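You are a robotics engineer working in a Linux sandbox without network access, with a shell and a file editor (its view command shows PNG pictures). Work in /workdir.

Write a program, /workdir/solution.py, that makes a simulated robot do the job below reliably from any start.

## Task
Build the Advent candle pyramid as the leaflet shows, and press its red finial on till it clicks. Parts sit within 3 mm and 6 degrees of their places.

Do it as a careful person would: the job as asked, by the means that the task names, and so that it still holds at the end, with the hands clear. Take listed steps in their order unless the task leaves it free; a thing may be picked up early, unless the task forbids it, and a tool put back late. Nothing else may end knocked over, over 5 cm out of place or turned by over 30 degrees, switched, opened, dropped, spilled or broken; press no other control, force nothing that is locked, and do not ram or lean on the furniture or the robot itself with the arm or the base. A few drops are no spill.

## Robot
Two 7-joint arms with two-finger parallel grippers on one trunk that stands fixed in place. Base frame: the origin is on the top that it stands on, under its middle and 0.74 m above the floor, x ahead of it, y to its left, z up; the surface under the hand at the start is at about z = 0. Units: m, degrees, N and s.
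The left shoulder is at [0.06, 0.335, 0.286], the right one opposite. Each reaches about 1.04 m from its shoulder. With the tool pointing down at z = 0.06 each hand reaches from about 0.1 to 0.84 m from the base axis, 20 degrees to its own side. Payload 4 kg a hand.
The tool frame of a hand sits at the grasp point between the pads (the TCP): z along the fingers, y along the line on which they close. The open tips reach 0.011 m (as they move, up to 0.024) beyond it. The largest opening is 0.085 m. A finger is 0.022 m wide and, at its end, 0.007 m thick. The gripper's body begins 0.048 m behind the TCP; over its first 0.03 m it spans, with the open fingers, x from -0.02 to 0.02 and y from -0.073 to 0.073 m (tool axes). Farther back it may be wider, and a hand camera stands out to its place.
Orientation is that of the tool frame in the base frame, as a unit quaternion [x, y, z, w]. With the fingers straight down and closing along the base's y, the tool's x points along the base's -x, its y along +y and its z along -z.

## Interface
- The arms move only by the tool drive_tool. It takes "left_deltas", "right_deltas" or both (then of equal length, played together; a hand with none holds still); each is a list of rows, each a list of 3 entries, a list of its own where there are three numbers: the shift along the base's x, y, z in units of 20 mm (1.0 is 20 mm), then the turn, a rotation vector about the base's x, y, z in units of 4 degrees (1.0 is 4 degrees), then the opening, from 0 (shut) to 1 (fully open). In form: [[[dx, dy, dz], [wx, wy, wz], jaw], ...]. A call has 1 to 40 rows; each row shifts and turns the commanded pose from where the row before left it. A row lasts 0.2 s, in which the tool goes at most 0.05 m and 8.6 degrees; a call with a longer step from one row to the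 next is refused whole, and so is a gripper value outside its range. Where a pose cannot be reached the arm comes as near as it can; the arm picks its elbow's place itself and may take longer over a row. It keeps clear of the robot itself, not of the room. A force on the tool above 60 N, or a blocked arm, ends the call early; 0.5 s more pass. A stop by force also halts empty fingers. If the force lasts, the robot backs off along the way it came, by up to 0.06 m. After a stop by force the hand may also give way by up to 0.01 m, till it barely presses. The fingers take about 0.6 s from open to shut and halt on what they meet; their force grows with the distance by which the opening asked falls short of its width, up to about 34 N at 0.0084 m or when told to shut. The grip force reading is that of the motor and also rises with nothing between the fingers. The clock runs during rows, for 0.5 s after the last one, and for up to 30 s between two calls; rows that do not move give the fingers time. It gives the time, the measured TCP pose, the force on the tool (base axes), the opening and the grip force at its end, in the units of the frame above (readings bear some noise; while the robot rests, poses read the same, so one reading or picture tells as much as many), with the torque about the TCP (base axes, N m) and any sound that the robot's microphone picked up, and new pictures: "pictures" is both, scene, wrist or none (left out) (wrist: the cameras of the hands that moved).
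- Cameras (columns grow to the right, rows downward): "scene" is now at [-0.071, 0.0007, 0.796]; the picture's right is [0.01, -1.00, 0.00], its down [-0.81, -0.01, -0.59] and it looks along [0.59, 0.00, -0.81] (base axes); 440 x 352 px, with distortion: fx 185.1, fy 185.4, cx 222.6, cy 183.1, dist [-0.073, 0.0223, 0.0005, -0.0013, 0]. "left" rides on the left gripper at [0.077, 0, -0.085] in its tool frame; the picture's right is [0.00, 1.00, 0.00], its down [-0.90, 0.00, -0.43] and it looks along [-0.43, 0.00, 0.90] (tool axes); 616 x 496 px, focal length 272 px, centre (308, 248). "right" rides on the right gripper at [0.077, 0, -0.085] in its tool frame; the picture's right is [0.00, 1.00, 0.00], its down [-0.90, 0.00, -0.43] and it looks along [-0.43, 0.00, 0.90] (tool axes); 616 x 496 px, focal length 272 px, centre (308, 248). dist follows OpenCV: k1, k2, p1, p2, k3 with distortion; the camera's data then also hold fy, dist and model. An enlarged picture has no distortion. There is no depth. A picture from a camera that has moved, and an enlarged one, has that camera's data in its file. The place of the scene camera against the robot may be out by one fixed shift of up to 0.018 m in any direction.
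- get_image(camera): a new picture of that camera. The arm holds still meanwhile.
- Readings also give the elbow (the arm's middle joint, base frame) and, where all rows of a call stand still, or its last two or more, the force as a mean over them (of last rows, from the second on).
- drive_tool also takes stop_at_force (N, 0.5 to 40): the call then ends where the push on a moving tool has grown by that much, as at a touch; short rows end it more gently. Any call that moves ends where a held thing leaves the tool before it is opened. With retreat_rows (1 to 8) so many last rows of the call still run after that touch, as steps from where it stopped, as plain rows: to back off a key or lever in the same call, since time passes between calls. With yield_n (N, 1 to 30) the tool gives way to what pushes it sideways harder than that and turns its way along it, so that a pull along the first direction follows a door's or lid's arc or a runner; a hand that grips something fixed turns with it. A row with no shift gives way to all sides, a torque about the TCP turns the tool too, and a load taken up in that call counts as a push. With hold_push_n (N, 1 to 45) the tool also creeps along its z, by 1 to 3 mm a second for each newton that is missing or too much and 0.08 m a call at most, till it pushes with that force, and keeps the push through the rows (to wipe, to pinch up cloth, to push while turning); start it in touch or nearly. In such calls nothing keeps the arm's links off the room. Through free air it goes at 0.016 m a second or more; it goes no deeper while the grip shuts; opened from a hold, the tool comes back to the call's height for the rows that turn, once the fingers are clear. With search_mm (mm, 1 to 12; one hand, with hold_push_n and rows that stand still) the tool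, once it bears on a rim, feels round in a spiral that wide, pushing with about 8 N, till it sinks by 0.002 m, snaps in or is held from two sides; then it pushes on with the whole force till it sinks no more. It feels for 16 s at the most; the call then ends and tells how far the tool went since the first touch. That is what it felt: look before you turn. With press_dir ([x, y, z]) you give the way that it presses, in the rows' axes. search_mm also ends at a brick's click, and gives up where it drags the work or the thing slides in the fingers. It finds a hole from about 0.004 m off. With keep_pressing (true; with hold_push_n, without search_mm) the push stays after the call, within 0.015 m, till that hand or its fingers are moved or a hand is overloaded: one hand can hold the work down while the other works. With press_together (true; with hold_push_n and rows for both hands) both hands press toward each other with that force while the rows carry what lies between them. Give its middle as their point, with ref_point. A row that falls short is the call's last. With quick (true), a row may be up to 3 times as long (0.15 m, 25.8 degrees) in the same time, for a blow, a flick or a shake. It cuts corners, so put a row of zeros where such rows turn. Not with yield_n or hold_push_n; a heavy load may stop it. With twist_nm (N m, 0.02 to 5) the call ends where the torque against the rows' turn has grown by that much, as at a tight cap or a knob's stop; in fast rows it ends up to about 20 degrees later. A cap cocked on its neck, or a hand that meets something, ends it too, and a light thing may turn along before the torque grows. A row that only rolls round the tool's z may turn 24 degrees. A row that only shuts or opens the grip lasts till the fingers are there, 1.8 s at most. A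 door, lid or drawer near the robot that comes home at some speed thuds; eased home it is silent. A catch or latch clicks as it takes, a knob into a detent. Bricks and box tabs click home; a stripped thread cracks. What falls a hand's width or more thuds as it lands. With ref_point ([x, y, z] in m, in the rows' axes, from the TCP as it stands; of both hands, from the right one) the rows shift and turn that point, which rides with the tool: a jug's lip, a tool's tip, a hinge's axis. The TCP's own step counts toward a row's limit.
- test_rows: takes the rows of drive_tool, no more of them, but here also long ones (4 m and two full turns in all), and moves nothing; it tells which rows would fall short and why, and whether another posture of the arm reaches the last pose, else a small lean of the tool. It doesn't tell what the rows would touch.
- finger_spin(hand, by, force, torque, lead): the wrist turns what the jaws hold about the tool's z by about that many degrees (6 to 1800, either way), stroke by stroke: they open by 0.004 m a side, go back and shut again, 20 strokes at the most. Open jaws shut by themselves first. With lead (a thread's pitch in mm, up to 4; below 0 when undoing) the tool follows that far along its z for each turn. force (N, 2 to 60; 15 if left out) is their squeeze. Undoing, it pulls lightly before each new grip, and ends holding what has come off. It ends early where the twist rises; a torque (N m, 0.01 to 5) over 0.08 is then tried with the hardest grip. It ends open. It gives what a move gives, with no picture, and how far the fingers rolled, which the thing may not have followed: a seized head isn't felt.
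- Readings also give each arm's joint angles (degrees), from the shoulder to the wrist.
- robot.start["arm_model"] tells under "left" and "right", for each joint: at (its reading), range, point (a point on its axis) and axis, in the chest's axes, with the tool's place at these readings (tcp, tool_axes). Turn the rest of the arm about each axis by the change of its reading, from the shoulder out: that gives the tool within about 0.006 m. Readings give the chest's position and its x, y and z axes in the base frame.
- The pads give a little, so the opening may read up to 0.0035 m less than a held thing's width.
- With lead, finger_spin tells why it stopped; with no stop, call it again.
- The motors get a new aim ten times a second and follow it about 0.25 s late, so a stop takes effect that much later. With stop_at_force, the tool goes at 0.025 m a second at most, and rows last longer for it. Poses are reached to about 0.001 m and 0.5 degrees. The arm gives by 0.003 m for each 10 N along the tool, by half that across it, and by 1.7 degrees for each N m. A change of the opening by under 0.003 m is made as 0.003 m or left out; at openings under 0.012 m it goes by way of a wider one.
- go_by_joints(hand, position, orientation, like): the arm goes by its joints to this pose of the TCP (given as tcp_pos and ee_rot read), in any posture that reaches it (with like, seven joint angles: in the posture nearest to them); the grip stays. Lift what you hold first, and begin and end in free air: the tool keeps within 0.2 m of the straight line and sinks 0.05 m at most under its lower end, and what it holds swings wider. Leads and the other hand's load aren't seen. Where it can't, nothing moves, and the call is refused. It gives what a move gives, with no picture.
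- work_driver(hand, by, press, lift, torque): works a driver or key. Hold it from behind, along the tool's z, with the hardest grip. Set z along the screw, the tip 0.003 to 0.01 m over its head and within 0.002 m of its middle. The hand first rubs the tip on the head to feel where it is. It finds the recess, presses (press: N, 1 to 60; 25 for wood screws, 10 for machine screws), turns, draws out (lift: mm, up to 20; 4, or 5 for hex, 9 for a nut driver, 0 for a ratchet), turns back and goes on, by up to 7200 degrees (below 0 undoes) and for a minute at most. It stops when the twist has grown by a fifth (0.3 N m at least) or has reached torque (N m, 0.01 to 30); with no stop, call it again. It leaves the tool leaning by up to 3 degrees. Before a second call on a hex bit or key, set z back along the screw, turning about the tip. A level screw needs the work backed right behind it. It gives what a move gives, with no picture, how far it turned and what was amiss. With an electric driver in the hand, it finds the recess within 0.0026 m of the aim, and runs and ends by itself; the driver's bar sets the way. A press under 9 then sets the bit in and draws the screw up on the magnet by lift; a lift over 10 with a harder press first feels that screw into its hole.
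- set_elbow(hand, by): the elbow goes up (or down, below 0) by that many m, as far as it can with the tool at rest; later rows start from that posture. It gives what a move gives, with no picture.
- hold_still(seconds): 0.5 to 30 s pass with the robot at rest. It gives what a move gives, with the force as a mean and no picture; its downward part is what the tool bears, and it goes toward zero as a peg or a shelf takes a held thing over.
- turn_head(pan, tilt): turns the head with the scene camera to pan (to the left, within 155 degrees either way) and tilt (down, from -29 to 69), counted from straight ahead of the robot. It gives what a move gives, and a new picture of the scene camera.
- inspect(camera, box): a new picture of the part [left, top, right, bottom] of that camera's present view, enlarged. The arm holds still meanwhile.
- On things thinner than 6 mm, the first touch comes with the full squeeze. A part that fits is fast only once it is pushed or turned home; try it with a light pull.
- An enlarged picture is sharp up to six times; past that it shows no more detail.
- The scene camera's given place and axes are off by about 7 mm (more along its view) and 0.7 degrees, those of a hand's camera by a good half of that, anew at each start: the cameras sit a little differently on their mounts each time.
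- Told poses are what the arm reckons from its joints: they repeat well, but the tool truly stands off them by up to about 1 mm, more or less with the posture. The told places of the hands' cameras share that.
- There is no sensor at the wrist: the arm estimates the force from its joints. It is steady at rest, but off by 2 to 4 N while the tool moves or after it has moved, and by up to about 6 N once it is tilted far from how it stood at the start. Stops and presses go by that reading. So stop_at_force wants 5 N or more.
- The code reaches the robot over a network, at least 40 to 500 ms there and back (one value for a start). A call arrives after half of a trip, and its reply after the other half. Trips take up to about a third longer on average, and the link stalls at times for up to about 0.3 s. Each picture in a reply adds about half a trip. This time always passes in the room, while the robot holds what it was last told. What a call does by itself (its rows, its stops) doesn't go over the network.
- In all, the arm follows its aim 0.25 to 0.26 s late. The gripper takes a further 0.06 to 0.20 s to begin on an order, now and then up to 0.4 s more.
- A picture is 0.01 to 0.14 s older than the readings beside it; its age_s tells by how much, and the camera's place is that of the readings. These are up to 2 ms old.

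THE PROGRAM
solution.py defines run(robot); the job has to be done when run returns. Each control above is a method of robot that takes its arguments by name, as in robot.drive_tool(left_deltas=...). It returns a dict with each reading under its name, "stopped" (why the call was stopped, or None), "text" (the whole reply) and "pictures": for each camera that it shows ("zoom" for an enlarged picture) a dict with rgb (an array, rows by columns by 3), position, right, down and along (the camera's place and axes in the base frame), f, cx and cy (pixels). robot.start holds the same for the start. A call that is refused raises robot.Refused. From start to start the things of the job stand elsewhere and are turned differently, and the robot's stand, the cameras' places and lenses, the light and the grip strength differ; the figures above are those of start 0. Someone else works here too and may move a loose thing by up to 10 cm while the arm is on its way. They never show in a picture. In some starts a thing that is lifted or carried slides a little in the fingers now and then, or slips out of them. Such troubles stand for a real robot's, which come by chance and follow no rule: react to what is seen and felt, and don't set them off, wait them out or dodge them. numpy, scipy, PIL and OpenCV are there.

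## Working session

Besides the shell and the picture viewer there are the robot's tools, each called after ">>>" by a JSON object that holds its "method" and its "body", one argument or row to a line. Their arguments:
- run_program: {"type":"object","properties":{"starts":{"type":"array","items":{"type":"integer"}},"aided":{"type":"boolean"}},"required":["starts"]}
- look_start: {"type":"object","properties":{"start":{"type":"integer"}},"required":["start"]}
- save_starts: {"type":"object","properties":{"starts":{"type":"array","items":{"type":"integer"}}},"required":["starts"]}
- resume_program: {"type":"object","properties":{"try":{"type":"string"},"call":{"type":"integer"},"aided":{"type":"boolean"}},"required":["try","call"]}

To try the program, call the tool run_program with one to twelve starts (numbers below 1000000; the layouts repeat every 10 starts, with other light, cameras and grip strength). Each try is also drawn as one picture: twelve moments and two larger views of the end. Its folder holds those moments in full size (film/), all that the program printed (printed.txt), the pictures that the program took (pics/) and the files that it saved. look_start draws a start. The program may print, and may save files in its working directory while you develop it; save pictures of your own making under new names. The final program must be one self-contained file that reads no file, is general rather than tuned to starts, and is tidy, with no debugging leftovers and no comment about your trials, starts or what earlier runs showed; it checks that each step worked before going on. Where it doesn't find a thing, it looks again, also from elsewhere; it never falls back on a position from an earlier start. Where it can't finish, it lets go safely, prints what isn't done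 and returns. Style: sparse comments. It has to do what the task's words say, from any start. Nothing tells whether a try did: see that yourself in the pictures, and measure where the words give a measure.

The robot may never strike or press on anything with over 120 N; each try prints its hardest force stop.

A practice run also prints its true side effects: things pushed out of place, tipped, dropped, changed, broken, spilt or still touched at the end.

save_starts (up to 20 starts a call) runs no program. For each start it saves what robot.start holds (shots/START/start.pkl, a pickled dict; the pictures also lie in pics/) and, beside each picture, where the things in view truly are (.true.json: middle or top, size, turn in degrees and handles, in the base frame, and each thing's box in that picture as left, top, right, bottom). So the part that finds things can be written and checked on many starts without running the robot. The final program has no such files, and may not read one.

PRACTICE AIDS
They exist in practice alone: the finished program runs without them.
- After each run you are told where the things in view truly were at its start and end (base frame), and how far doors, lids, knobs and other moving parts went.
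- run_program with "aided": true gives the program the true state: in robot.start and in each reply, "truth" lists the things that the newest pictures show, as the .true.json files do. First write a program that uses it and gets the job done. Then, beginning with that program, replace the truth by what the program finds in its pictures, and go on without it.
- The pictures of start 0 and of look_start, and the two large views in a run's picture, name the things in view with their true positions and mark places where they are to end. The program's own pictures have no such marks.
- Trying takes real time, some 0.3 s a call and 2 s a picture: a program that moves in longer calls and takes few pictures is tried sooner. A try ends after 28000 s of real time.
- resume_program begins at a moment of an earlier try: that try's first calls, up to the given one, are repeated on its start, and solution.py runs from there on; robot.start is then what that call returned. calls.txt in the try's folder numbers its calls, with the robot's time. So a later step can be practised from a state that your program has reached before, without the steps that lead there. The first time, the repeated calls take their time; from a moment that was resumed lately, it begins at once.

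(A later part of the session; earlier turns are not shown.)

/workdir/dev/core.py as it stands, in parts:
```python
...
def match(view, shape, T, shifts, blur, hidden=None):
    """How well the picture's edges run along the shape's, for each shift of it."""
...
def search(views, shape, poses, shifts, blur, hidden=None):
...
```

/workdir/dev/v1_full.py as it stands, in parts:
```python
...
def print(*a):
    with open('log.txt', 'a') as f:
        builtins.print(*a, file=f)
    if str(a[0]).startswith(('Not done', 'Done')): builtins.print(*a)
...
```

>>> {"method": "run_program", "body": {
  "starts": [1,2,3,5,6,7,8,9,10,14,21,33],
  "aided": true
}}

```text
start 1: the program ran to its end; ended at 597 s after 391 calls; force stops 0; side effects: none; picture: runs/019_start1/film.png
truly, at the start (base frame, m): pyramid base middle [0.556, -0.053, 0.01], turned 96.0 degrees; pyramid turntable middle [0.445, -0.336, 0.026], turned 90.0 degrees; carol singer middle [0.59, -0.388, 0.037], turned 90.0 degrees; carol singer middle [0.59, -0.336, 0.037], turned 90.0 degrees; carol singer middle [0.59, -0.284, 0.037], turned 90.0 degrees; turned pillar middle [0.355, -0.388, 0.076], turned 90.0 degrees; brass candle holder middle [0.535, -0.388, 0.02], turned 90.0 degrees; turned pillar middle [0.355, -0.336, 0.076], turned 90.0 degrees; brass candle holder middle [0.535, -0.336, 0.02], turned 90.0 degrees; turned pillar middle [0.355, -0.284, 0.076], turned 90.0 degrees; brass candle holder middle [0.535, -0.284, 0.02], turned 90.0 degrees; turned pillar middle [0.355, -0.232, 0.076], turned 90.0 degrees; brass candle holder middle [0.535, -0.232, 0.02], turned 90.0 degrees; pyramid shaft middle [0.445, -0.232, 0.085], turned 90.0 degrees; red pyramid candle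 middle [0.353, 0.199, 0.038], turned 93.0 degrees; red pyramid candle middle [0.408, 0.202, 0.038], turned 93.0 degrees
truly, at the end (base frame, m): pyramid base middle [0.557, -0.053, 0.01], turned 96.0 degrees; pyramid turntable middle [0.556, -0.052, 0.03], turned 94.0 degrees; carol singer middle [0.543, -0.081, 0.052], turned -24.0 degrees; carol singer middle [0.538, -0.026, 0.052], turned -144.0 degrees; carol singer middle [0.588, -0.05, 0.052], turned 95.0 degrees; turned pillar middle [0.564, -0.12, 0.08], turned 96.0 degrees; brass candle holder middle [0.507, -0.115, 0.024], turned 96.0 degrees; turned pillar middle [0.489, -0.06, 0.08], turned 141.0 degrees; brass candle holder middle [0.619, -0.103, 0.024], turned 142.0 degrees; turned pillar middle [0.624, -0.046, 0.08], turned 141.0 degrees; brass candle holder middle [0.494, -0.003, 0.024], turned 51.0 degrees; turned pillar middle [0.549, 0.015, 0.08], turned 141.0 degrees; brass candle holder middle [0.606, 0.009, 0.024], turned 157.0 degrees; red pyramid candle middle [0.619, -0.104, 0.058], turned 103.0 degrees; red pyramid candle middle [0.507, -0.116, 0.058], turned 99.0 degrees; red pyramid candle middle [0.494, -0.003, 0.058], turned 103.0 degrees
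Not done: the left hand did not get there: None

start 2: the program ran to its end; ended at 782 s after 404 calls; force stops 0; side effects: none; picture: runs/019_start2/film.png
truly, at the start (base frame, m): pyramid base middle [0.55, -0.014, 0.01], turned 83.0 degrees; pyramid turntable middle [0.464, -0.332, 0.026], turned 91.0 degrees; carol singer middle [0.61, -0.382, 0.037], turned 91.0 degrees; carol singer middle [0.609, -0.33, 0.037], turned 91.0 degrees; carol singer middle [0.608, -0.278, 0.037], turned 91.0 degrees; turned pillar middle [0.375, -0.385, 0.076], turned 91.0 degrees; brass candle holder middle [0.555, -0.383, 0.02], turned 91.0 degrees; turned pillar middle [0.374, -0.333, 0.076], turned 91.0 degrees; brass candle holder middle [0.554, -0.331, 0.02], turned 91.0 degrees; turned pillar middle [0.373, -0.281, 0.076], turned 91.0 degrees; brass candle holder middle [0.553, -0.279, 0.02], turned 91.0 degrees; turned pillar middle [0.372, -0.229, 0.076], turned 91.0 degrees; brass candle holder middle [0.552, -0.227, 0.02], turned 91.0 degrees; pyramid shaft middle [0.462, -0.228, 0.085], turned 91.0 degrees; red pyramid candle middle [0.35, 0.21, 0.038], turned 90.0 degrees; red pyramid candle middle [0.405, 0.21, 0.038], turned 90.0 degrees
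truly, at the end (base frame, m): pyramid base middle [0.55, -0.014, 0.01], turned 83.0 degrees; pyramid turntable middle [0.551, -0.014, 0.03], turned 83.0 degrees; carol singer middle [0.532, -0.04, 0.052], turned -35.0 degrees; carol singer middle [0.538, 0.015, 0.052], turned -156.0 degrees; turned pillar middle [0.542, -0.081, 0.08], turned 84.0 degrees; brass candle holder middle [0.487, -0.063, 0.024], turned 85.0 degrees; turned pillar middle [0.483, -0.006, 0.08], turned 127.0 degrees; brass candle holder middle [0.6, -0.077, 0.024], turned 38.0 degrees; turned pillar middle [0.618, -0.022, 0.08], turned 129.0 degrees; turned pillar middle [0.558, 0.054, 0.08], turned 128.0 degrees; brass candle holder middle [0.614, 0.036, 0.024], turned 144.0 degrees; red pyramid candle middle [0.6, -0.077, 0.058], turned 83.0 degrees; red pyramid candle middle [0.487, -0.063, 0.058], turned 83.0 degrees; red pyramid candle middle [0.502, 0.049, 0.058], turned 83.0 degrees; red pyramid candle middle [0.614, 0.036, 0.058], turned 83.0 degrees; pyramid cross piece middle [0.551, -0.014, 0.145], turned 173.0 degrees
Done

start 3: the program ran to its end; ended at 599 s after 390 calls; force stops 0; side effects: none; picture: runs/019_start3/film.png
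truly, at the start (base frame, m): pyramid base middle [0.519, -0.049, 0.01], turned 93.0 degrees; pyramid turntable middle [0.461, -0.346, 0.026], turned 86.0 degrees; carol singer middle [0.603, -0.407, 0.037], turned 86.0 degrees; carol singer middle [0.606, -0.355, 0.037], turned 86.0 degrees; carol singer middle [0.609, -0.303, 0.037], turned 86.0 degrees; turned pillar middle [0.368, -0.392, 0.076], turned 86.0 degrees; brass candle holder middle [0.548, -0.403, 0.02], turned 86.0 degrees; turned pillar middle [0.372, -0.34, 0.076], turned 86.0 degrees; brass candle holder middle [0.551, -0.351, 0.02], turned 86.0 degrees; turned pillar middle [0.375, -0.288, 0.076], turned 86.0 degrees; brass candle holder middle [0.554, -0.299, 0.02], turned 86.0 degrees; turned pillar middle [0.378, -0.236, 0.076], turned 86.0 degrees; brass candle holder middle [0.558, -0.248, 0.02], turned 86.0 degrees; pyramid shaft middle [0.468, -0.242, 0.085], turned 86.0 degrees; red pyramid candle middle [0.35, 0.2, 0.038], turned 91.0 degrees; red pyramid candle middle [0.405, 0.201, 0.038], turned 91.0 degrees
truly, at the end (base frame, m): pyramid base middle [0.52, -0.049, 0.01], turned 93.0 degrees; pyramid turntable middle [0.52, -0.049, 0.03], turned 95.0 degrees; carol singer middle [0.507, -0.078, 0.052], turned -26.0 degrees; carol singer middle [0.502, -0.023, 0.052], turned -132.0 degrees; turned pillar middle [0.524, -0.117, 0.08], turned 90.0 degrees; turned pillar middle [0.452, -0.053, 0.08], turned 45.0 degrees; brass candle holder middle [0.58, -0.103, 0.024], turned 139.0 degrees; turned pillar middle [0.588, -0.045, 0.08], turned 45.0 degrees; brass candle holder middle [0.46, 0.004, 0.024], turned 136.0 degrees; turned pillar middle [0.516, 0.019, 0.08], turned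 46.0 degrees; brass candle holder middle [0.573, 0.01, 0.024], turned 147.0 degrees; red pyramid candle middle [0.58, -0.103, 0.058], turned 95.0 degrees; red pyramid candle middle [0.467, -0.11, 0.058], turned 95.0 degrees; red pyramid candle middle [0.46, 0.003, 0.058], turned 96.0 degrees; red pyramid candle middle [0.573, 0.01, 0.058], turned 95.0 degrees; pyramid cross piece middle [0.52, -0.049, 0.145], turned 93.0 degrees
Done

start 5: the program ran to its end; ended at 275 s after 159 calls; force stops 0; side effects: pyramid singer is still touched; picture: runs/019_start5/film.png
truly, at the start (base frame, m): pyramid base middle [0.525, -0.052, 0.01], turned 71.0 degrees; pyramid turntable middle [0.443, -0.336, 0.026], turned 89.0 degrees; carol singer middle [0.588, -0.39, 0.037], turned 89.0 degrees; carol singer middle [0.588, -0.338, 0.037], turned 89.0 degrees; carol singer middle [0.589, -0.286, 0.037], turned 89.0 degrees; turned pillar middle [0.353, -0.387, 0.076], turned 89.0 degrees; brass candle holder middle [0.533, -0.389, 0.02], turned 89.0 degrees; turned pillar middle [0.353, -0.335, 0.076], turned 89.0 degrees; brass candle holder middle [0.533, -0.337, 0.02], turned 89.0 degrees; turned pillar middle [0.354, -0.283, 0.076], turned 89.0 degrees; brass candle holder middle [0.534, -0.285, 0.02], turned 89.0 degrees; turned pillar middle [0.355, -0.231, 0.076], turned 89.0 degrees; brass candle holder middle [0.535, -0.233, 0.02], turned 89.0 degrees; pyramid shaft middle [0.445, -0.232, 0.085], turned 89.0 degrees; red pyramid candle middle [0.355, 0.198, 0.038], turned 95.0 degrees; red pyramid candle middle [0.41, 0.202, 0.038], turned 95.0 degrees
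truly, at the end (base frame, m): pyramid base middle [0.525, -0.052, 0.01], turned 71.0 degrees; pyramid turntable middle [0.525, -0.052, 0.03], turned 70.0 degrees; carol singer middle [0.587, -0.389, 0.058], turned 89.0 degrees; carol singer middle [0.519, -0.02, 0.052], turned -169.0 degrees; carol singer middle [0.554, -0.063, 0.052], turned 70.0 degrees; turned pillar middle [0.353, -0.387, 0.076], turned 89.0 degrees; brass candle holder middle [0.453, -0.088, 0.024], turned 85.0 degrees; turned pillar middle [0.354, -0.335, 0.076], turned 89.0 degrees; brass candle holder middle [0.56, -0.124, 0.024], turned 131.0 degrees; turned pillar middle [0.354, -0.283, 0.076], turned 89.0 degrees; brass candle holder middle [0.49, 0.02, 0.024], turned 131.0 degrees; turned pillar middle [0.355, -0.231, 0.076], turned 89.0 degrees; brass candle holder middle [0.597, -0.017, 0.024], turned 145.0 degrees; pyramid shaft middle [0.445, -0.232, 0.085], turned 89.0 degrees; red pyramid candle middle [0.355, 0.198, 0.038], turned 95.0 degrees; red pyramid candle middle [0.41, 0.202, 0.038], turned 95.0 degrees
Not done: the wrist cannot turn that far

start 6: the program ran to its end; ended at 680 s after 426 calls; force stops 0; side effects: none; picture: runs/019_start6/film.png
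truly, at the start (base frame, m): pyramid base middle [0.534, -0.034, 0.01], turned 79.0 degrees; pyramid turntable middle [0.474, -0.33, 0.026], turned 89.0 degrees; carol singer middle [0.619, -0.383, 0.037], turned 89.0 degrees; carol singer middle [0.619, -0.331, 0.037], turned 89.0 degrees; carol singer middle [0.62, -0.279, 0.037], turned 89.0 degrees; turned pillar middle [0.384, -0.381, 0.076], turned 89.0 degrees; brass candle holder middle [0.564, -0.383, 0.02], turned 89.0 degrees; turned pillar middle [0.384, -0.329, 0.076], turned 89.0 degrees; brass candle holder middle [0.564, -0.331, 0.02], turned 89.0 degrees; turned pillar middle [0.385, -0.277, 0.076], turned 89.0 degrees; brass candle holder middle [0.565, -0.279, 0.02], turned 89.0 degrees; turned pillar middle [0.385, -0.225, 0.076], turned 89.0 degrees; brass candle holder middle [0.565, -0.227, 0.02], turned 89.0 degrees; pyramid shaft middle [0.475, -0.226, 0.085], turned 89.0 degrees; red pyramid candle middle [0.35, 0.21, 0.038], turned 90.0 degrees; red pyramid candle middle [0.405, 0.21, 0.038], turned 90.0 degrees
truly, at the end (base frame, m): pyramid base middle [0.534, -0.034, 0.01], turned 79.0 degrees; pyramid turntable middle [0.533, -0.034, 0.03], turned 77.0 degrees; carol singer middle [0.512, -0.057, 0.052], turned -38.0 degrees; carol singer middle [0.524, -0.003, 0.052], turned -164.0 degrees; turned pillar middle [0.521, -0.1, 0.08], turned 94.0 degrees; brass candle holder middle [0.467, -0.079, 0.024], turned 93.0 degrees; turned pillar middle [0.467, -0.02, 0.08], turned 139.0 degrees; brass candle holder middle [0.579, -0.1, 0.024], turned 139.0 degrees; turned pillar middle [0.601, -0.047, 0.08], turned 138.0 degrees; turned pillar middle [0.547, 0.033, 0.08], turned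 139.0 degrees; brass candle holder middle [0.6, 0.011, 0.024], turned 153.0 degrees; red pyramid candle middle [0.579, -0.1, 0.058], turned 94.0 degrees; red pyramid candle middle [0.467, -0.079, 0.058], turned 94.0 degrees; red pyramid candle middle [0.489, 0.033, 0.058], turned 79.0 degrees; red pyramid candle middle [0.6, 0.011, 0.058], turned 94.0 degrees; pyramid cross piece middle [0.534, -0.034, 0.145], turned 169.0 degrees
Done

start 7: the program ran to its end; ended at 720 s after 393 calls; force stops 0; side effects: none; picture: runs/019_start7/film.png
truly, at the start (base frame, m): pyramid base middle [0.496, -0.018, 0.01], turned 99.0 degrees; pyramid turntable middle [0.454, -0.345, 0.026], turned 88.0 degrees; carol singer middle [0.597, -0.401, 0.037], turned 88.0 degrees; carol singer middle [0.599, -0.349, 0.037], turned 88.0 degrees; carol singer middle [0.601, -0.297, 0.037], turned 88.0 degrees; turned pillar middle [0.362, -0.394, 0.076], turned 88.0 degrees; brass candle holder middle [0.542, -0.399, 0.02], turned 88.0 degrees; turned pillar middle [0.364, -0.342, 0.076], turned 88.0 degrees; brass candle holder middle [0.544, -0.347, 0.02], turned 88.0 degrees; turned pillar middle [0.366, -0.29, 0.076], turned 88.0 degrees; brass candle holder middle [0.546, -0.295, 0.02], turned 88.0 degrees; turned pillar middle [0.368, -0.238, 0.076], turned 88.0 degrees; brass candle holder middle [0.547, -0.243, 0.02], turned 88.0 degrees; pyramid shaft middle [0.457, -0.241, 0.085], turned 88.0 degrees; red pyramid candle middle [0.35, 0.21, 0.038], turned 90.0 degrees; red pyramid candle middle [0.405, 0.21, 0.038], turned 90.0 degrees
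truly, at the end (base frame, m): pyramid base middle [0.496, -0.018, 0.01], turned 99.0 degrees; pyramid turntable middle [0.496, -0.018, 0.03], turned 99.0 degrees; carol singer middle [0.484, -0.048, 0.052], turned -21.0 degrees; carol singer middle [0.475, 0.007, 0.052], turned -138.0 degrees; turned pillar middle [0.507, -0.086, 0.08], turned 82.0 degrees; turned pillar middle [0.429, -0.029, 0.08], turned 38.0 degrees; brass candle holder middle [0.561, -0.065, 0.024], turned 130.0 degrees; turned pillar middle [0.563, -0.008, 0.08], turned 37.0 degrees; brass candle holder middle [0.431, 0.028, 0.024], turned 130.0 degrees; turned pillar middle [0.485, 0.049, 0.08], turned 126.0 degrees; brass candle holder middle [0.543, 0.046, 0.024], turned 141.0 degrees; pyramid shaft middle [0.496, -0.018, 0.12], turned 82.0 degrees; red pyramid candle middle [0.562, -0.065, 0.058], turned 84.0 degrees; red pyramid candle middle [0.45, -0.083, 0.058], turned 85.0 degrees; red pyramid candle middle [0.431, 0.028, 0.058], turned 85.0 degrees; red pyramid candle middle [0.543, 0.046, 0.058], turned 85.0 degrees
Done

start 8: the program ran to its end; ended at 795 s after 387 calls; force stops 0; side effects: none; picture: runs/019_start8/film.png
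truly, at the start (base frame, m): pyramid base middle [0.496, -0.029, 0.01], turned 65.0 degrees; pyramid turntable middle [0.453, -0.343, 0.026], turned 83.0 degrees; carol singer middle [0.591, -0.412, 0.037], turned 83.0 degrees; carol singer middle [0.597, -0.36, 0.037], turned 83.0 degrees; carol singer middle [0.603, -0.308, 0.037], turned 83.0 degrees; turned pillar middle [0.358, -0.384, 0.076], turned 83.0 degrees; brass candle holder middle [0.537, -0.405, 0.02], turned 83.0 degrees; turned pillar middle [0.364, -0.333, 0.076], turned 83.0 degrees; brass candle holder middle [0.543, -0.354, 0.02], turned 83.0 degrees; turned pillar middle [0.37, -0.281, 0.076], turned 83.0 degrees; brass candle holder middle [0.549, -0.302, 0.02], turned 83.0 degrees; turned pillar middle [0.376, -0.229, 0.076], turned 83.0 degrees; brass candle holder middle [0.555, -0.25, 0.02], turned 83.0 degrees; pyramid shaft middle [0.465, -0.24, 0.085], turned 83.0 degrees; red pyramid candle middle [0.35, 0.21, 0.038], turned 90.0 degrees; red pyramid candle middle [0.405, 0.21, 0.038], turned 90.0 degrees
truly, at the end (base frame, m): pyramid base middle [0.496, -0.029, 0.01], turned 64.0 degrees; pyramid turntable middle [0.496, -0.029, 0.03], turned 63.0 degrees; carol singer middle [0.47, -0.046, 0.052], turned -52.0 degrees; carol singer middle [0.494, 0.003, 0.052], turned -175.0 degrees; carol singer middle [0.524, -0.043, 0.052], turned 60.0 degrees; turned pillar middle [0.466, -0.09, 0.08], turned 87.0 degrees; brass candle holder middle [0.42, -0.056, 0.024], turned 86.0 degrees; turned pillar middle [0.434, 0.001, 0.08], turned 45.0 degrees; brass candle holder middle [0.522, -0.104, 0.024], turned 134.0 degrees; turned pillar middle [0.557, -0.058, 0.08], turned 44.0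 degrees; turned pillar middle [0.525, 0.033, 0.08], turned 44.0 degrees; brass candle holder middle [0.571, -0.002, 0.024], turned 147.0 degrees; pyramid shaft middle [0.496, -0.029, 0.12], turned 88.0 degrees; red pyramid candle middle [0.522, -0.104, 0.058], turned 95.0 degrees; red pyramid candle middle [0.419, -0.056, 0.058], turned 95.0 degrees; red pyramid candle middle [0.469, 0.047, 0.058], turned 79.0 degrees
Done

start 9: the program ran to its end; ended at 579 s after 392 calls; force stops 0; side effects: pyramid fan is still touched; picture: runs/019_start9/film.png
truly, at the start (base frame, m): pyramid base middle [0.507, -0.025, 0.01], turned 81.0 degrees; pyramid turntable middle [0.445, -0.336, 0.026], turned 90.0 degrees; carol singer middle [0.59, -0.388, 0.037], turned 90.0 degrees; carol singer middle [0.59, -0.336, 0.037], turned 90.0 degrees; carol singer middle [0.59, -0.284, 0.037], turned 90.0 degrees; turned pillar middle [0.355, -0.388, 0.076], turned 90.0 degrees; brass candle holder middle [0.535, -0.388, 0.02], turned 90.0 degrees; turned pillar middle [0.355, -0.336, 0.076], turned 90.0 degrees; brass candle holder middle [0.535, -0.336, 0.02], turned 90.0 degrees; turned pillar middle [0.355, -0.284, 0.076], turned 90.0 degrees; brass candle holder middle [0.535, -0.284, 0.02], turned 90.0 degrees; turned pillar middle [0.355, -0.232, 0.076], turned 90.0 degrees; brass candle holder middle [0.535, -0.232, 0.02], turned 90.0 degrees; pyramid shaft middle [0.445, -0.232, 0.085], turned 90.0 degrees; red pyramid candle middle [0.35, 0.213, 0.038], turned 93.0 degrees; red pyramid candle middle [0.405, 0.215, 0.038], turned 93.0 degrees
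truly, at the end (base frame, m): pyramid base middle [0.507, -0.026, 0.01], turned 81.0 degrees; pyramid turntable middle [0.507, -0.026, 0.03], turned 79.0 degrees; carol singer middle [0.486, -0.05, 0.052], turned -38.0 degrees; carol singer middle [0.496, 0.004, 0.052], turned -159.0 degrees; turned pillar middle [0.496, -0.093, 0.08], turned 96.0 degrees; turned pillar middle [0.44, -0.015, 0.08], turned 141.0 degrees; brass candle holder middle [0.554, -0.091, 0.024], turned 141.0 degrees; turned pillar middle [0.574, -0.037, 0.08], turned 140.0 degrees; turned pillar middle [0.518, 0.041, 0.08], turned 141.0 degrees; brass candle holder middle [0.572, 0.02, 0.024], turned 149.0 degrees; pyramid shaft middle [0.507, -0.026, 0.12], turned 95.0 degrees; red pyramid candle middle [0.554, -0.091, 0.058], turned 99.0 degrees; red pyramid candle middle [0.442, -0.073, 0.058], turned 98.0 degrees; red pyramid candle middle [0.46, 0.039, 0.058], turned 102.0 degrees; red pyramid candle middle [0.573, 0.02, 0.058], turned 103.0 degrees; pyramid cross piece middle [0.507, -0.027, 0.145], turned 171.0 degrees
Not done: the fan did not go in

start 10: the program ran to its end; ended at 678 s after 391 calls; force stops 0; side effects: none; picture: runs/019_start10/film.png
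truly, at the start (base frame, m): pyramid base middle [0.544, -0.033, 0.01], turned 76.0 degrees; pyramid turntable middle [0.45, -0.333, 0.026], turned 89.0 degrees; carol singer middle [0.594, -0.389, 0.037], turned 89.0 degrees; carol singer middle [0.595, -0.337, 0.037], turned 89.0 degrees; carol singer middle [0.597, -0.285, 0.037], turned 89.0 degrees; turned pillar middle [0.359, -0.383, 0.076], turned 89.0 degrees; brass candle holder middle [0.539, -0.387, 0.02], turned 89.0 degrees; turned pillar middle [0.36, -0.331, 0.076], turned 89.0 degrees; brass candle holder middle [0.54, -0.335, 0.02], turned 89.0 degrees; turned pillar middle [0.362, -0.279, 0.076], turned 89.0 degrees; brass candle holder middle [0.542, -0.283, 0.02], turned 89.0 degrees; turned pillar middle [0.363, -0.227, 0.076], turned 89.0 degrees; brass candle holder middle [0.543, -0.231, 0.02], turned 89.0 degrees; pyramid shaft middle [0.453, -0.229, 0.085], turned 89.0 degrees; red pyramid candle middle [0.35, 0.21, 0.038], turned 90.0 degrees; red pyramid candle middle [0.405, 0.21, 0.038], turned 90.0 degrees
truly, at the end (base frame, m): pyramid base middle [0.544, -0.033, 0.01], turned 76.0 degrees; pyramid turntable middle [0.544, -0.033, 0.03], turned 79.0 degrees; carol singer middle [0.523, -0.057, 0.052], turned -42.0 degrees; carol singer middle [0.534, -0.003, 0.052], turned -159.0 degrees; turned pillar middle [0.528, -0.099, 0.08], turned 89.0 degrees; brass candle holder middle [0.476, -0.074, 0.024], turned 89.0 degrees; turned pillar middle [0.478, -0.016, 0.08], turned 136.0 degrees; brass candle holder middle [0.585, -0.101, 0.024], turned 135.0 degrees; turned pillar middle [0.61, -0.05, 0.08], turned 45.0 degrees; brass candle holder middle [0.503, 0.036, 0.024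], turned 135.0 degrees; turned pillar middle [0.561, 0.033, 0.08], turned 135.0 degrees; brass candle holder middle [0.613, 0.008, 0.024], turned 150.0 degrees; red pyramid candle middle [0.585, -0.101, 0.058], turned 91.0 degrees; red pyramid candle middle [0.476, -0.075, 0.058], turned 91.0 degrees; red pyramid candle middle [0.503, 0.035, 0.058], turned 91.0 degrees; red pyramid candle middle [0.613, 0.007, 0.058], turned 92.0 degrees
Done

start 14: the program ran to its end; ended at 143 s after 78 calls; force stops 0; side effects: pyramid holder is still touched; picture: runs/019_start14/film.png
truly, at the start (base frame, m): pyramid base middle [0.506, -0.035, 0.01], turned 75.0 degrees; pyramid turntable middle [0.457, -0.336, 0.026], turned 92.0 degrees; carol singer middle [0.604, -0.383, 0.037], turned 92.0 degrees; carol singer middle [0.602, -0.331, 0.037], turned 92.0 degrees; carol singer middle [0.6, -0.279, 0.037], turned 92.0 degrees; turned pillar middle [0.369, -0.391, 0.076], turned 92.0 degrees; brass candle holder middle [0.549, -0.385, 0.02], turned 92.0 degrees; turned pillar middle [0.367, -0.339, 0.076], turned 92.0 degrees; brass candle holder middle [0.547, -0.333, 0.02], turned 92.0 degrees; turned pillar middle [0.365, -0.287, 0.076], turned 92.0 degrees; brass candle holder middle [0.545, -0.281, 0.02], turned 92.0 degrees; turned pillar middle [0.364, -0.235, 0.076], turned 92.0 degrees; brass candle holder middle [0.544, -0.229, 0.02], turned 92.0 degrees; pyramid shaft middle [0.454, -0.232, 0.085], turned 92.0 degrees; red pyramid candle middle [0.351, 0.197, 0.038], turned 93.0 degrees; red pyramid candle middle [0.406, 0.2, 0.038], turned 93.0 degrees
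truly, at the end (base frame, m): pyramid base middle [0.506, -0.035, 0.01], turned 75.0 degrees; pyramid turntable middle [0.458, -0.335, 0.026], turned 92.0 degrees; carol singer middle [0.605, -0.383, 0.037], turned 92.0 degrees; carol singer middle [0.603, -0.331, 0.037], turned 92.0 degrees; carol singer middle [0.602, -0.279, 0.037], turned 92.0 degrees; turned pillar middle [0.37, -0.39, 0.076], turned 92.0 degrees; turned pillar middle [0.368, -0.338, 0.076], turned 92.0 degrees; brass candle holder middle [0.548, -0.333, 0.02], turned 92.0 degrees; turned pillar middle [0.367, -0.286, 0.076], turned 92.0 degrees; turned pillar middle [0.365, -0.234, 0.076], turned 92.0 degrees; brass candle holder middle [0.574, 0.006, 0.038], turned 155.0 degrees; pyramid shaft middle [0.455, -0.231, 0.085], turned 92.0 degrees; red pyramid candle middle [0.351, 0.197, 0.038], turned 93.0 degrees; red pyramid candle middle [0.406, 0.2, 0.038], turned 93.0 degrees; red pyramid candle middle [0.524, 0.412, 0.038], turned 93.0 degrees; red pyramid candle middle [0.579, 0.415, 0.038], turned 93.0 degrees
Not done: the holder did not go in

start 21: the program ran to its end; ended at 270 s after 160 calls; force stops 0; side effects: none; picture: runs/019_start21/film.png
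truly, at the start (base frame, m): pyramid base middle [0.556, -0.053, 0.01], turned 96.0 degrees; pyramid turntable middle [0.445, -0.336, 0.026], turned 90.0 degrees; carol singer middle [0.59, -0.388, 0.037], turned 90.0 degrees; carol singer middle [0.59, -0.336, 0.037], turned 90.0 degrees; carol singer middle [0.59, -0.284, 0.037], turned 90.0 degrees; turned pillar middle [0.355, -0.388, 0.076], turned 90.0 degrees; brass candle holder middle [0.535, -0.388, 0.02], turned 90.0 degrees; turned pillar middle [0.355, -0.336, 0.076], turned 90.0 degrees; brass candle holder middle [0.535, -0.336, 0.02], turned 90.0 degrees; turned pillar middle [0.355, -0.284, 0.076], turned 90.0 degrees; brass candle holder middle [0.535, -0.284, 0.02], turned 90.0 degrees; turned pillar middle [0.355, -0.232, 0.076], turned 90.0 degrees; brass candle holder middle [0.535, -0.232, 0.02], turned 90.0 degrees; pyramid shaft middle [0.445, -0.232, 0.085], turned 90.0 degrees; red pyramid candle middle [0.353, 0.199, 0.038], turned 93.0 degrees; red pyramid candle middle [0.408, 0.202, 0.038], turned 93.0 degrees
truly, at the end (base frame, m): pyramid base middle [0.556, -0.053, 0.01], turned 96.0 degrees; pyramid turntable middle [0.557, -0.053, 0.03], turned 95.0 degrees; carol singer middle [0.591, -0.324, 0.025], turned -20.0 degrees; carol singer middle [0.539, -0.027, 0.052], turned -146.0 degrees; carol singer middle [0.588, -0.051, 0.052], turned 94.0 degrees; turned pillar middle [0.355, -0.388, 0.076], turned 90.0 degrees; brass candle holder middle [0.506, -0.114, 0.024], turned 96.0 degrees; turned pillar middle [0.355, -0.336, 0.076], turned 90.0 degrees; brass candle holder middle [0.618, -0.103, 0.024], turned 141.0 degrees; turned pillar middle [0.355, -0.284, 0.076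], turned 90.0 degrees; brass candle holder middle [0.494, -0.002, 0.024], turned 51.0 degrees; turned pillar middle [0.355, -0.232, 0.076], turned 90.0 degrees; pyramid shaft middle [0.445, -0.232, 0.085], turned 90.0 degrees; red pyramid candle middle [0.353, 0.199, 0.038], turned 93.0 degrees; red pyramid candle middle [0.408, 0.202, 0.038], turned 93.0 degrees; red pyramid candle middle [0.528, 0.413, 0.038], turned 93.0 degrees
Not done: the singer slipped out

start 33: the program ran to its end; ended at 176 s after 95 calls; force stops 0; side effects: none; picture: runs/019_start33/film.png
truly, at the start (base frame, m): pyramid base middle [0.519, -0.049, 0.01], turned 93.0 degrees; pyramid turntable middle [0.461, -0.346, 0.026], turned 86.0 degrees; carol singer middle [0.603, -0.407, 0.037], turned 86.0 degrees; carol singer middle [0.606, -0.355, 0.037], turned 86.0 degrees; carol singer middle [0.609, -0.303, 0.037], turned 86.0 degrees; turned pillar middle [0.368, -0.392, 0.076], turned 86.0 degrees; brass candle holder middle [0.548, -0.403, 0.02], turned 86.0 degrees; turned pillar middle [0.371, -0.34, 0.076], turned 86.0 degrees; brass candle holder middle [0.551, -0.352, 0.02], turned 86.0 degrees; turned pillar middle [0.375, -0.288, 0.076], turned 86.0 degrees; brass candle holder middle [0.554, -0.3, 0.02], turned 86.0 degrees; turned pillar middle [0.378, -0.237, 0.076], turned 86.0 degrees; brass candle holder middle [0.558, -0.248, 0.02], turned 86.0 degrees; pyramid shaft middle [0.468, -0.242, 0.085], turned 86.0 degrees; red pyramid candle middle [0.35, 0.2, 0.038], turned 91.0 degrees; red pyramid candle middle [0.405, 0.201, 0.038], turned 91.0 degrees
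truly, at the end (base frame, m): pyramid base middle [0.519, -0.049, 0.01], turned 93.0 degrees; pyramid turntable middle [0.461, -0.346, 0.026], turned 86.0 degrees; carol singer middle [0.603, -0.407, 0.037], turned 86.0 degrees; carol singer middle [0.606, -0.355, 0.037], turned 86.0 degrees; carol singer middle [0.609, -0.303, 0.037], turned 86.0 degrees; turned pillar middle [0.368, -0.392, 0.076], turned 86.0 degrees; brass candle holder middle [0.559, -0.282, 0.03], turned -157.0 degrees; turned pillar middle [0.371, -0.34, 0.076], turned 86.0 degrees; brass candle holder middle [0.578, -0.102, 0.024], turned 135.0 degrees; turned pillar middle [0.375, -0.289, 0.076], turned 86.0 degrees; brass candle holder middle [0.459, 0.004, 0.024], turned 135.0 degrees; turned pillar middle [0.378, -0.237, 0.076], turned 86.0 degrees; brass candle holder middle [0.572, 0.011, 0.024], turned 150.0 degrees; pyramid shaft middle [0.468, -0.242, 0.085], turned 86.0 degrees; red pyramid candle middle [0.35, 0.2, 0.038], turned 91.0 degrees; red pyramid candle middle [0.405, 0.201, 0.038], turned 91.0 degrees
Not done: the holder slipped out
```

```bash
cd /workdir; for s in 1 5 21 33; do echo == $s; tail -7 runs/019_start$s/log.txt | cut -c1-260; done; echo == 14; sed -n '/^holder/,$p' runs/019_start14/log.txt | grep -v drive_tool | cut -c1-200;  echo == 9; sed -n '/^fan/,$p' runs/019_start9/log.txt | grep -v drive_tool | cut -c1-200
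```

```text
== 1
 press [ 1.43 -1.35  0.45] [-0.8  0.8 15.1]
   [384 drive_tool] heard: snap
 press [ 1.53 -1.85 -0.55] [-0.5  1.  16.1]
 clicked True ['stopped', 'text', 'time', 'left_tcp_pos', 'left_ee_rot', 'left_contact_force', 'left_torque', 'left_finger_gap', 'left_grip_force', 'left_joint angles', 'left_elbow', 'right_tcp_pos', 'right_ee_rot', 'right_contact_force', 'right_torque', 'righ
 measure finial [555.94 -52.04 190.29] moved [ 0.96 -0.26  0.01] tilt 0.0 yaw -5.4 score 0.69 share 0.86
   [390 drive_tool] left hand out of reach, approached as far as the arm can: row 5 (row 5: joint 4 at its end (1 is at the shoulder); short by 0.005 m and 6.0 degrees)
Not done: the left hand did not get there: None
== 5
 insert gate 6.5 [-0.37  0.68  9.28] -> [-0.51  1.66 -0.52] [-0.9  3.2  3.2] False
 measure singer [518.84 -20.82  31.03] moved [-0.58 -0.06  0.  ] tilt 0.1 yaw 101.1 score 0.75 share 0.77
singer t 53.4 262.9
 measure singer [ 587.93 -389.27   16.02] moved [-0.07  0.73  0.02] tilt 0.1 yaw -0.0 score 0.72 share 0.82
 closed yaw -150 gap 18.4 [0.2 1.7 1.9] off [-0.36  1.06 -0.59]
 grip [-0.07  0.95 45.33] moved [ 0.   -0.21 -1.74] [  0.05  -0.8  -16.38] score 0.34 share 0.31 gap 18.4
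Not done: the wrist cannot turn that far
== 21
 measure singer [539.18 -27.13  31.01] moved [ 0.75 -0.57  0.  ] tilt 0.1 yaw 126.3 score 0.76 share 0.73
singer t 53.5 257.6
 measure singer [ 589.26 -388.21   16.02] moved [-0.74 -0.21  0.02] tilt 0.1 yaw 0.0 score 0.70 share 0.81
 closed yaw -170 gap 18.0 [ 0.7 -0.7  4.1] off [ 0.11 -0.47 -0.48]
 grip [ 0.06  0.05 47.33] moved [0.   0.64 0.14] [0.06 0.56 1.31] score 0.49 share 0.70 gap 18.0
   [159 drive_tool] stopped in row 6 (right hand): the held thing left the tool; the commanded pose is now the measured one
Not done: the singer slipped out
== 33
 measure holder [ 578.68 -102.27   19.96] moved [ 0.05  0.55 -0.05] tilt 0.0 yaw 48.6 score 0.61 share 0.71
holder t 51.7 163.8
 measure holder [ 548.   -404.03   15.96] moved [-0.   -0.03 -0.04] tilt 0.0 yaw 0.0 score 0.67 share 0.70
 closed yaw -180 gap 20.8 [ 0.8 -0.8  2.1] off [ 0.99 -0.16  0.95]
 grip [-1.06  0.65 30.16] moved [-0.    0.82  0.22] [ 0.02  0.19 -0.  ] score 0.51 share 0.61 gap 20.8
   [94 drive_tool] heard: thud / stopped in row 7 (right hand): the held thing left the tool; the commanded pose is now the measured one
Not done: the holder slipped out
== 14
holder t 52.1 85.7
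 measure holder [ 544.16 -228.83   15.95] moved [ 0.16  1.17 -0.05] tilt 0.0 yaw 0.0 score 0.69 share 0.66
 closed yaw -240 gap 20.8 [-3.1  0.2  2.4] off [1.03 1.44 0.76]
 grip [ 0.82  0.75 29.02] moved [-0.   -0.67 -0.73] [-0.  -0.2  0. ] score 0.34 share 0.34 gap 20.8
 seat yaw -180 [574.56   5.95  20.01] moved [-0.3   0.42  0.01] score 0.94 share 0.99
 grip [ 0.82  0.73 29.08] moved [-0.   -0.02 -0.68] [-0.   -0.28  0.  ] score 0.39 share 0.31 gap 20.8
 insert gate 11 [ 1.3   1.59 13.14] -> [ 2.2   1.69 10.14] [ 0.8 -0.3  0.6] True
 insert gate 11 [ 2.7   0.99 13.44] -> [ 3.1   1.39 10.04] [ 0.3 -0.1  1.9] True
 insert gate 11 [ 1.8   1.99 13.14] -> [ 2.38  2.31 10.04] [ 0.6 -0.2  0.4] True
 insert gate 11 [ 0.2   1.83 13.64] -> [ 1.1   2.03 10.14] [ 0.2 -0.2  0.7] True
 insert gate 11 [-0.5   0.63 13.04] -> [0.12 0.53 9.15] [-0.6 -1.4  0.2] True
 insert gate 11 [-0.48 -0.31 13.24] -> [-0.58 -1.07  9.25] [ 0.2 -0.1  0.3] True
 insert gate 11 [ 1.02 -0.91 13.44] -> [ 1.12 -1.07  9.15] [-0.3 -1.2  0.7] True
Not done: the holder did not go in
== 9
fan t 533.9 499.6
 measure fan [401.81 355.92  16.21] moved [-0.19  1.92  0.21] tilt 0.1 yaw 20.2 score 0.86 share 0.56
 closed yaw 180 gap 17.9 [-0.7  0.4  0.6] off [-0.28  0.45 -0.38]
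 grip [ 0.21 -0.03 38.22] moved [ 0.   -0.59 -0.57] [ 0.01 -0.03 -0.15] score 0.84 share 0.61 gap 17.9
 seat yaw 168 [506.6  -26.29 162.7 ] moved [-0.7  -0.03  0.  ] score 0.62 share 0.89
 grip [ 0.21 -0.01 38.39] moved [ 0.    0.01 -0.41] [ 0.02 -0.19  0.01] score 0.70 share 0.55 gap 17.9
 insert gate 37 [-1.41  1.13 39.41] -> [ 0.05  0.51 34.01] [-0.8 -0.8  0.4] True
 insert gate 37 [ 0.25  0.51 39.81] -> [ 0.96 -0.67 28.11] [-0.1 -0.5  0.7] True
 insert gate 37 [ 0.51  1.98 39.01] -> [ 0.36  1.09 35.91] [-0.3 -1.   1.8] True
 insert gate 37 [-1.12  1.7  38.81] -> [-0.34  0.73 35.61] [-1.6 -0.8  1. ] True
 insert gate 37 [-1.64  0.04 39.21] -> [-1.06 -0.27 35.51] [-1.2 -0.4  1.5] True
 insert gate 37 [-1.36 -1.17 39.51] -> [-0.18 -0.97 35.51] [ 0.2 -0.3  0.6] True
 insert gate 37 [ 0.6  -0.82 39.41] -> [ 1.   -0.62 35.31] [-1.2 -1.6  1.1] True
Not done: the fan did not go in
```

```bash
cd /workdir && cat > dev/stat.py <<'EOF'
import sys,glob,re,numpy as np
num=r'(-?\d+\.?\d*(?:e-?\d+)?)'
def vec(s): return np.array([float(x) for x in s.split()])
for f in sorted(glob.glob('/workdir/runs/%03d_*/log.txt'%int(sys.argv[1]))):
    kind=None; n=0; out=[]
    for l in open(f):
        m=re.match(r'(\w+) t ',l)
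        if m: kind=m.group(1); n+=1; g=[]
        if l.startswith(' grip'):
            v=re.findall(r'\[([^\]]*)\]',l); sc=float(re.search(r'score (-?[\d.]+)',l).group(1)); sh=float(re.search(r'share ([\d.]+)',l).group(1))
            g.append((vec(v[1]),vec(v[2]),sc,sh,float(l.split()[-1])))
            if len(g)==2 and (abs(g[1][0][2]-g[0][0][2])>1.2 or g[1][2]<g[0][2]-0.2 or abs(g[1][1][1]-g[0][1][1])>1 or g[1][2]<.35):
                out.append('  %d %s: '%(n,kind)+' -> '.join('dz %.1f ry %.1f sc %.2f sh %.2f gap %.1f'%(a[0][2],a[1][1],*a[2:]) for a in g))
        if l.startswith(' insert') and l.strip().endswith('True'):
            v=re.findall(r'\[([^\]]*)\]',l)
            if vec(v[1])[2]>1.5: out.append('  %d %s stop %s'%(n,kind,vec(v[1])))
        if l.startswith(' clicked'): out.append('  '+l[:14]+' '+last.strip())
        if l.startswith(' press'): last=l
    print(f.split('/')[3]); print('\n'.join(out))
EOF
mv dev/stat.py dev/stats.py; python3 dev/stats.py 19; grep clicked runs/019_start2/log.txt
```

```text
019_start1
  11 candle: dz 0.5 ry -0.3 sc 0.29 sh 0.42 gap 14.1 -> dz -1.0 ry 0.4 sc 0.69 sh 0.58 gap 14.1
  12 candle: dz 1.7 ry 0.8 sc 0.53 sh 0.46 gap 14.1 -> dz -0.4 ry 0.6 sc 0.63 sh 0.65 gap 14.1
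  14 pillar: dz -0.6 ry -0.4 sc 0.52 sh 0.54 gap 15.2 -> dz 1.9 ry 0.3 sc 0.45 sh 0.54 gap 15.2
   clicked True  press [ 1.53 -1.85 -0.55] [-0.5  1.  16.1]
019_start10
  10 candle: dz 1.6 ry 1.4 sc 0.57 sh 0.62 gap 14.0 -> dz 0.1 ry -0.1 sc 0.66 sh 0.73 gap 14.0
  12 candle: dz 0.6 ry -0.2 sc 0.36 sh 0.63 gap 14.0 -> dz -0.7 ry 0.3 sc 0.59 sh 0.76 gap 14.0
   clicked True  press [ 2.98 -1.   -0.47] [-1.8 -2.4 13.6]
019_start14
  1 holder stop [ 2.2   1.69 10.14]
  1 holder stop [ 3.1   1.39 10.04]
  1 holder stop [ 2.38  2.31 10.04]
  1 holder stop [ 1.1   2.03 10.14]
  1 holder stop [0.12 0.53 9.15]
  1 holder stop [-0.58 -1.07  9.25]
  1 holder stop [ 1.12 -1.07  9.15]
019_start2
  1 holder stop [0.37 0.33 8.85]
  1 holder stop [0.86 0.07 8.96]
  9 candle: dz -0.4 ry -0.7 sc 0.30 sh 0.47 gap 14.1 -> dz -1.8 ry -1.7 sc 0.57 sh 0.66 gap 14.1
  10 candle: dz -0.1 ry -0.8 sc 0.37 sh 0.52 gap 14.1 -> dz -0.8 ry 0.2 sc 0.64 sh 0.68 gap 14.1
  11 candle: dz 1.9 ry 1.6 sc 0.46 sh 0.59 gap 14.1 -> dz -0.2 ry 0.3 sc 0.67 sh 0.68 gap 14.1
  12 candle: dz 1.2 ry 1.9 sc 0.53 sh 0.59 gap 14.1 -> dz -1.2 ry -0.7 sc 0.61 sh 0.62 gap 14.1
  18 cross stop [ 2.37 -1.36  5.69]
  20 finial stop [0.54 0.32 8.86]
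   clicked True  press [-0.05 -0.36 -0.86] [ 1.4 -1.4  8.6]
019_start21

019_start3
  3 holder: dz 0.0 ry 0.6 sc 0.48 sh 0.38 gap 19.9 -> dz 0.5 ry -1.2 sc 0.50 sh 0.60 gap 19.9
  9 candle: dz 0.8 ry 0.3 sc 0.50 sh 0.64 gap 14.0 -> dz -1.1 ry 0.3 sc 0.65 sh 0.77 gap 14.0
  10 candle: dz 0.6 ry -0.1 sc 0.54 sh 0.52 gap 14.0 -> dz -0.9 ry -0.2 sc 0.66 sh 0.48 gap 14.0
  11 candle: dz 0.9 ry 0.3 sc 0.42 sh 0.61 gap 14.0 -> dz -0.5 ry 0.5 sc 0.66 sh 0.72 gap 14.0
   clicked True  press [ 2.04 -1.59 -0.63] [ 0.4 -0.1 12.1]
019_start33

019_start5

019_start6
  3 holder stop [0.15 1.05 7.94]
  3 holder stop [0.95 1.35 8.34]
  3 holder stop [1.75 2.35 9.64]
  4 holder stop [-0.12  1.54 10.74]
  4 holder stop [ 0.18  1.44 10.54]
  4 holder stop [-0.12  1.44 10.84]
  4 holder stop [-0.57  1.65 10.64]
  4 holder stop [-1.12  1.04 10.64]
  4 holder stop [-0.52 -0.46 10.54]
  9 candle: dz 0.2 ry -0.3 sc 0.35 sh 0.50 gap 14.1 -> dz -1.4 ry 0.1 sc 0.62 sh 0.69 gap 14.1
  10 candle: dz 0.6 ry 0.8 sc 0.56 sh 0.56 gap 14.1 -> dz -1.0 ry -0.4 sc 0.63 sh 0.66 gap 14.1
  12 candle: dz 0.2 ry 0.8 sc 0.50 sh 0.55 gap 14.1 -> dz -1.2 ry -0.4 sc 0.58 sh 0.62 gap 14.1
  17 shaft: dz -0.4 ry -0.0 sc 0.60 sh 0.72 gap 7.2 -> dz 2.1 ry 1.2 sc 0.49 sh 0.54 gap 7.2
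   clicked True  press [ 1.72  0.02 -0.67] [-0.7 -0.1 12.6]
019_start7
  9 candle: dz 1.5 ry 1.7 sc 0.57 sh 0.65 gap 14.0 -> dz -0.3 ry -0.2 sc 0.68 sh 0.72 gap 14.0
  10 candle: dz 2.5 ry 2.1 sc 0.52 sh 0.55 gap 14.0 -> dz -0.2 ry -0.3 sc 0.67 sh 0.60 gap 14.0
  19 fan stop [-0.38 -0.21 36.64]
   clicked True  press [ 0.56 -0.81 -0.49] [ 0.8  0.8 10.9]
019_start8
  10 candle: dz 0.4 ry 0.8 sc 0.47 sh 0.58 gap 13.9 -> dz -1.2 ry -0.5 sc 0.64 sh 0.63 gap 13.9
  12 candle: dz 1.0 ry 0.8 sc 0.48 sh 0.48 gap 13.9 -> dz -0.2 ry -0.0 sc 0.60 sh 0.71 gap 13.9
   clicked True  press [-0.1  -0.4  -0.69] [-0.1 -0.5  6.3]
019_start9
  2 holder stop [ 0.16 -0.16 10.74]
  2 holder stop [ 1.16 -0.16 10.84]
  10 candle: dz 1.5 ry 1.5 sc 0.48 sh 0.48 gap 14.0 -> dz 0.4 ry 0.3 sc 0.65 sh 0.57 gap 14.0
  18 cross stop [ 1.49 -0.99 23.08]
  18 cross stop [ 1.5  -0.14 22.98]
  19 fan stop [ 0.05  0.51 34.01]
  19 fan stop [ 0.96 -0.67 28.11]
  19 fan stop [ 0.36  1.09 35.91]
  19 fan stop [-0.34  0.73 35.61]
  19 fan stop [-1.06 -0.27 35.51]
  19 fan stop [-0.18 -0.97 35.51]
  19 fan stop [ 1.   -0.62 35.31]
 clicked True ['stopped', 'text', 'time', 'left_tcp_pos', 'left_ee_rot', 'left_contact_force', 'left_torque', 'left_finger_gap', 'left_grip_force', 'left_joint angles', 'left_elbow', 'right_tcp_pos', 'right_ee_rot', 'right_contact_force', 'right_torque', 'right_finger_gap', 'right_grip_force', 'right_joint angles', 'right_elbow', "left joints allow a turn about the tool's z of", 'chest position', 'chest axes', 'head pan, tilt', 'heard', 'truth', 'pictures']
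```

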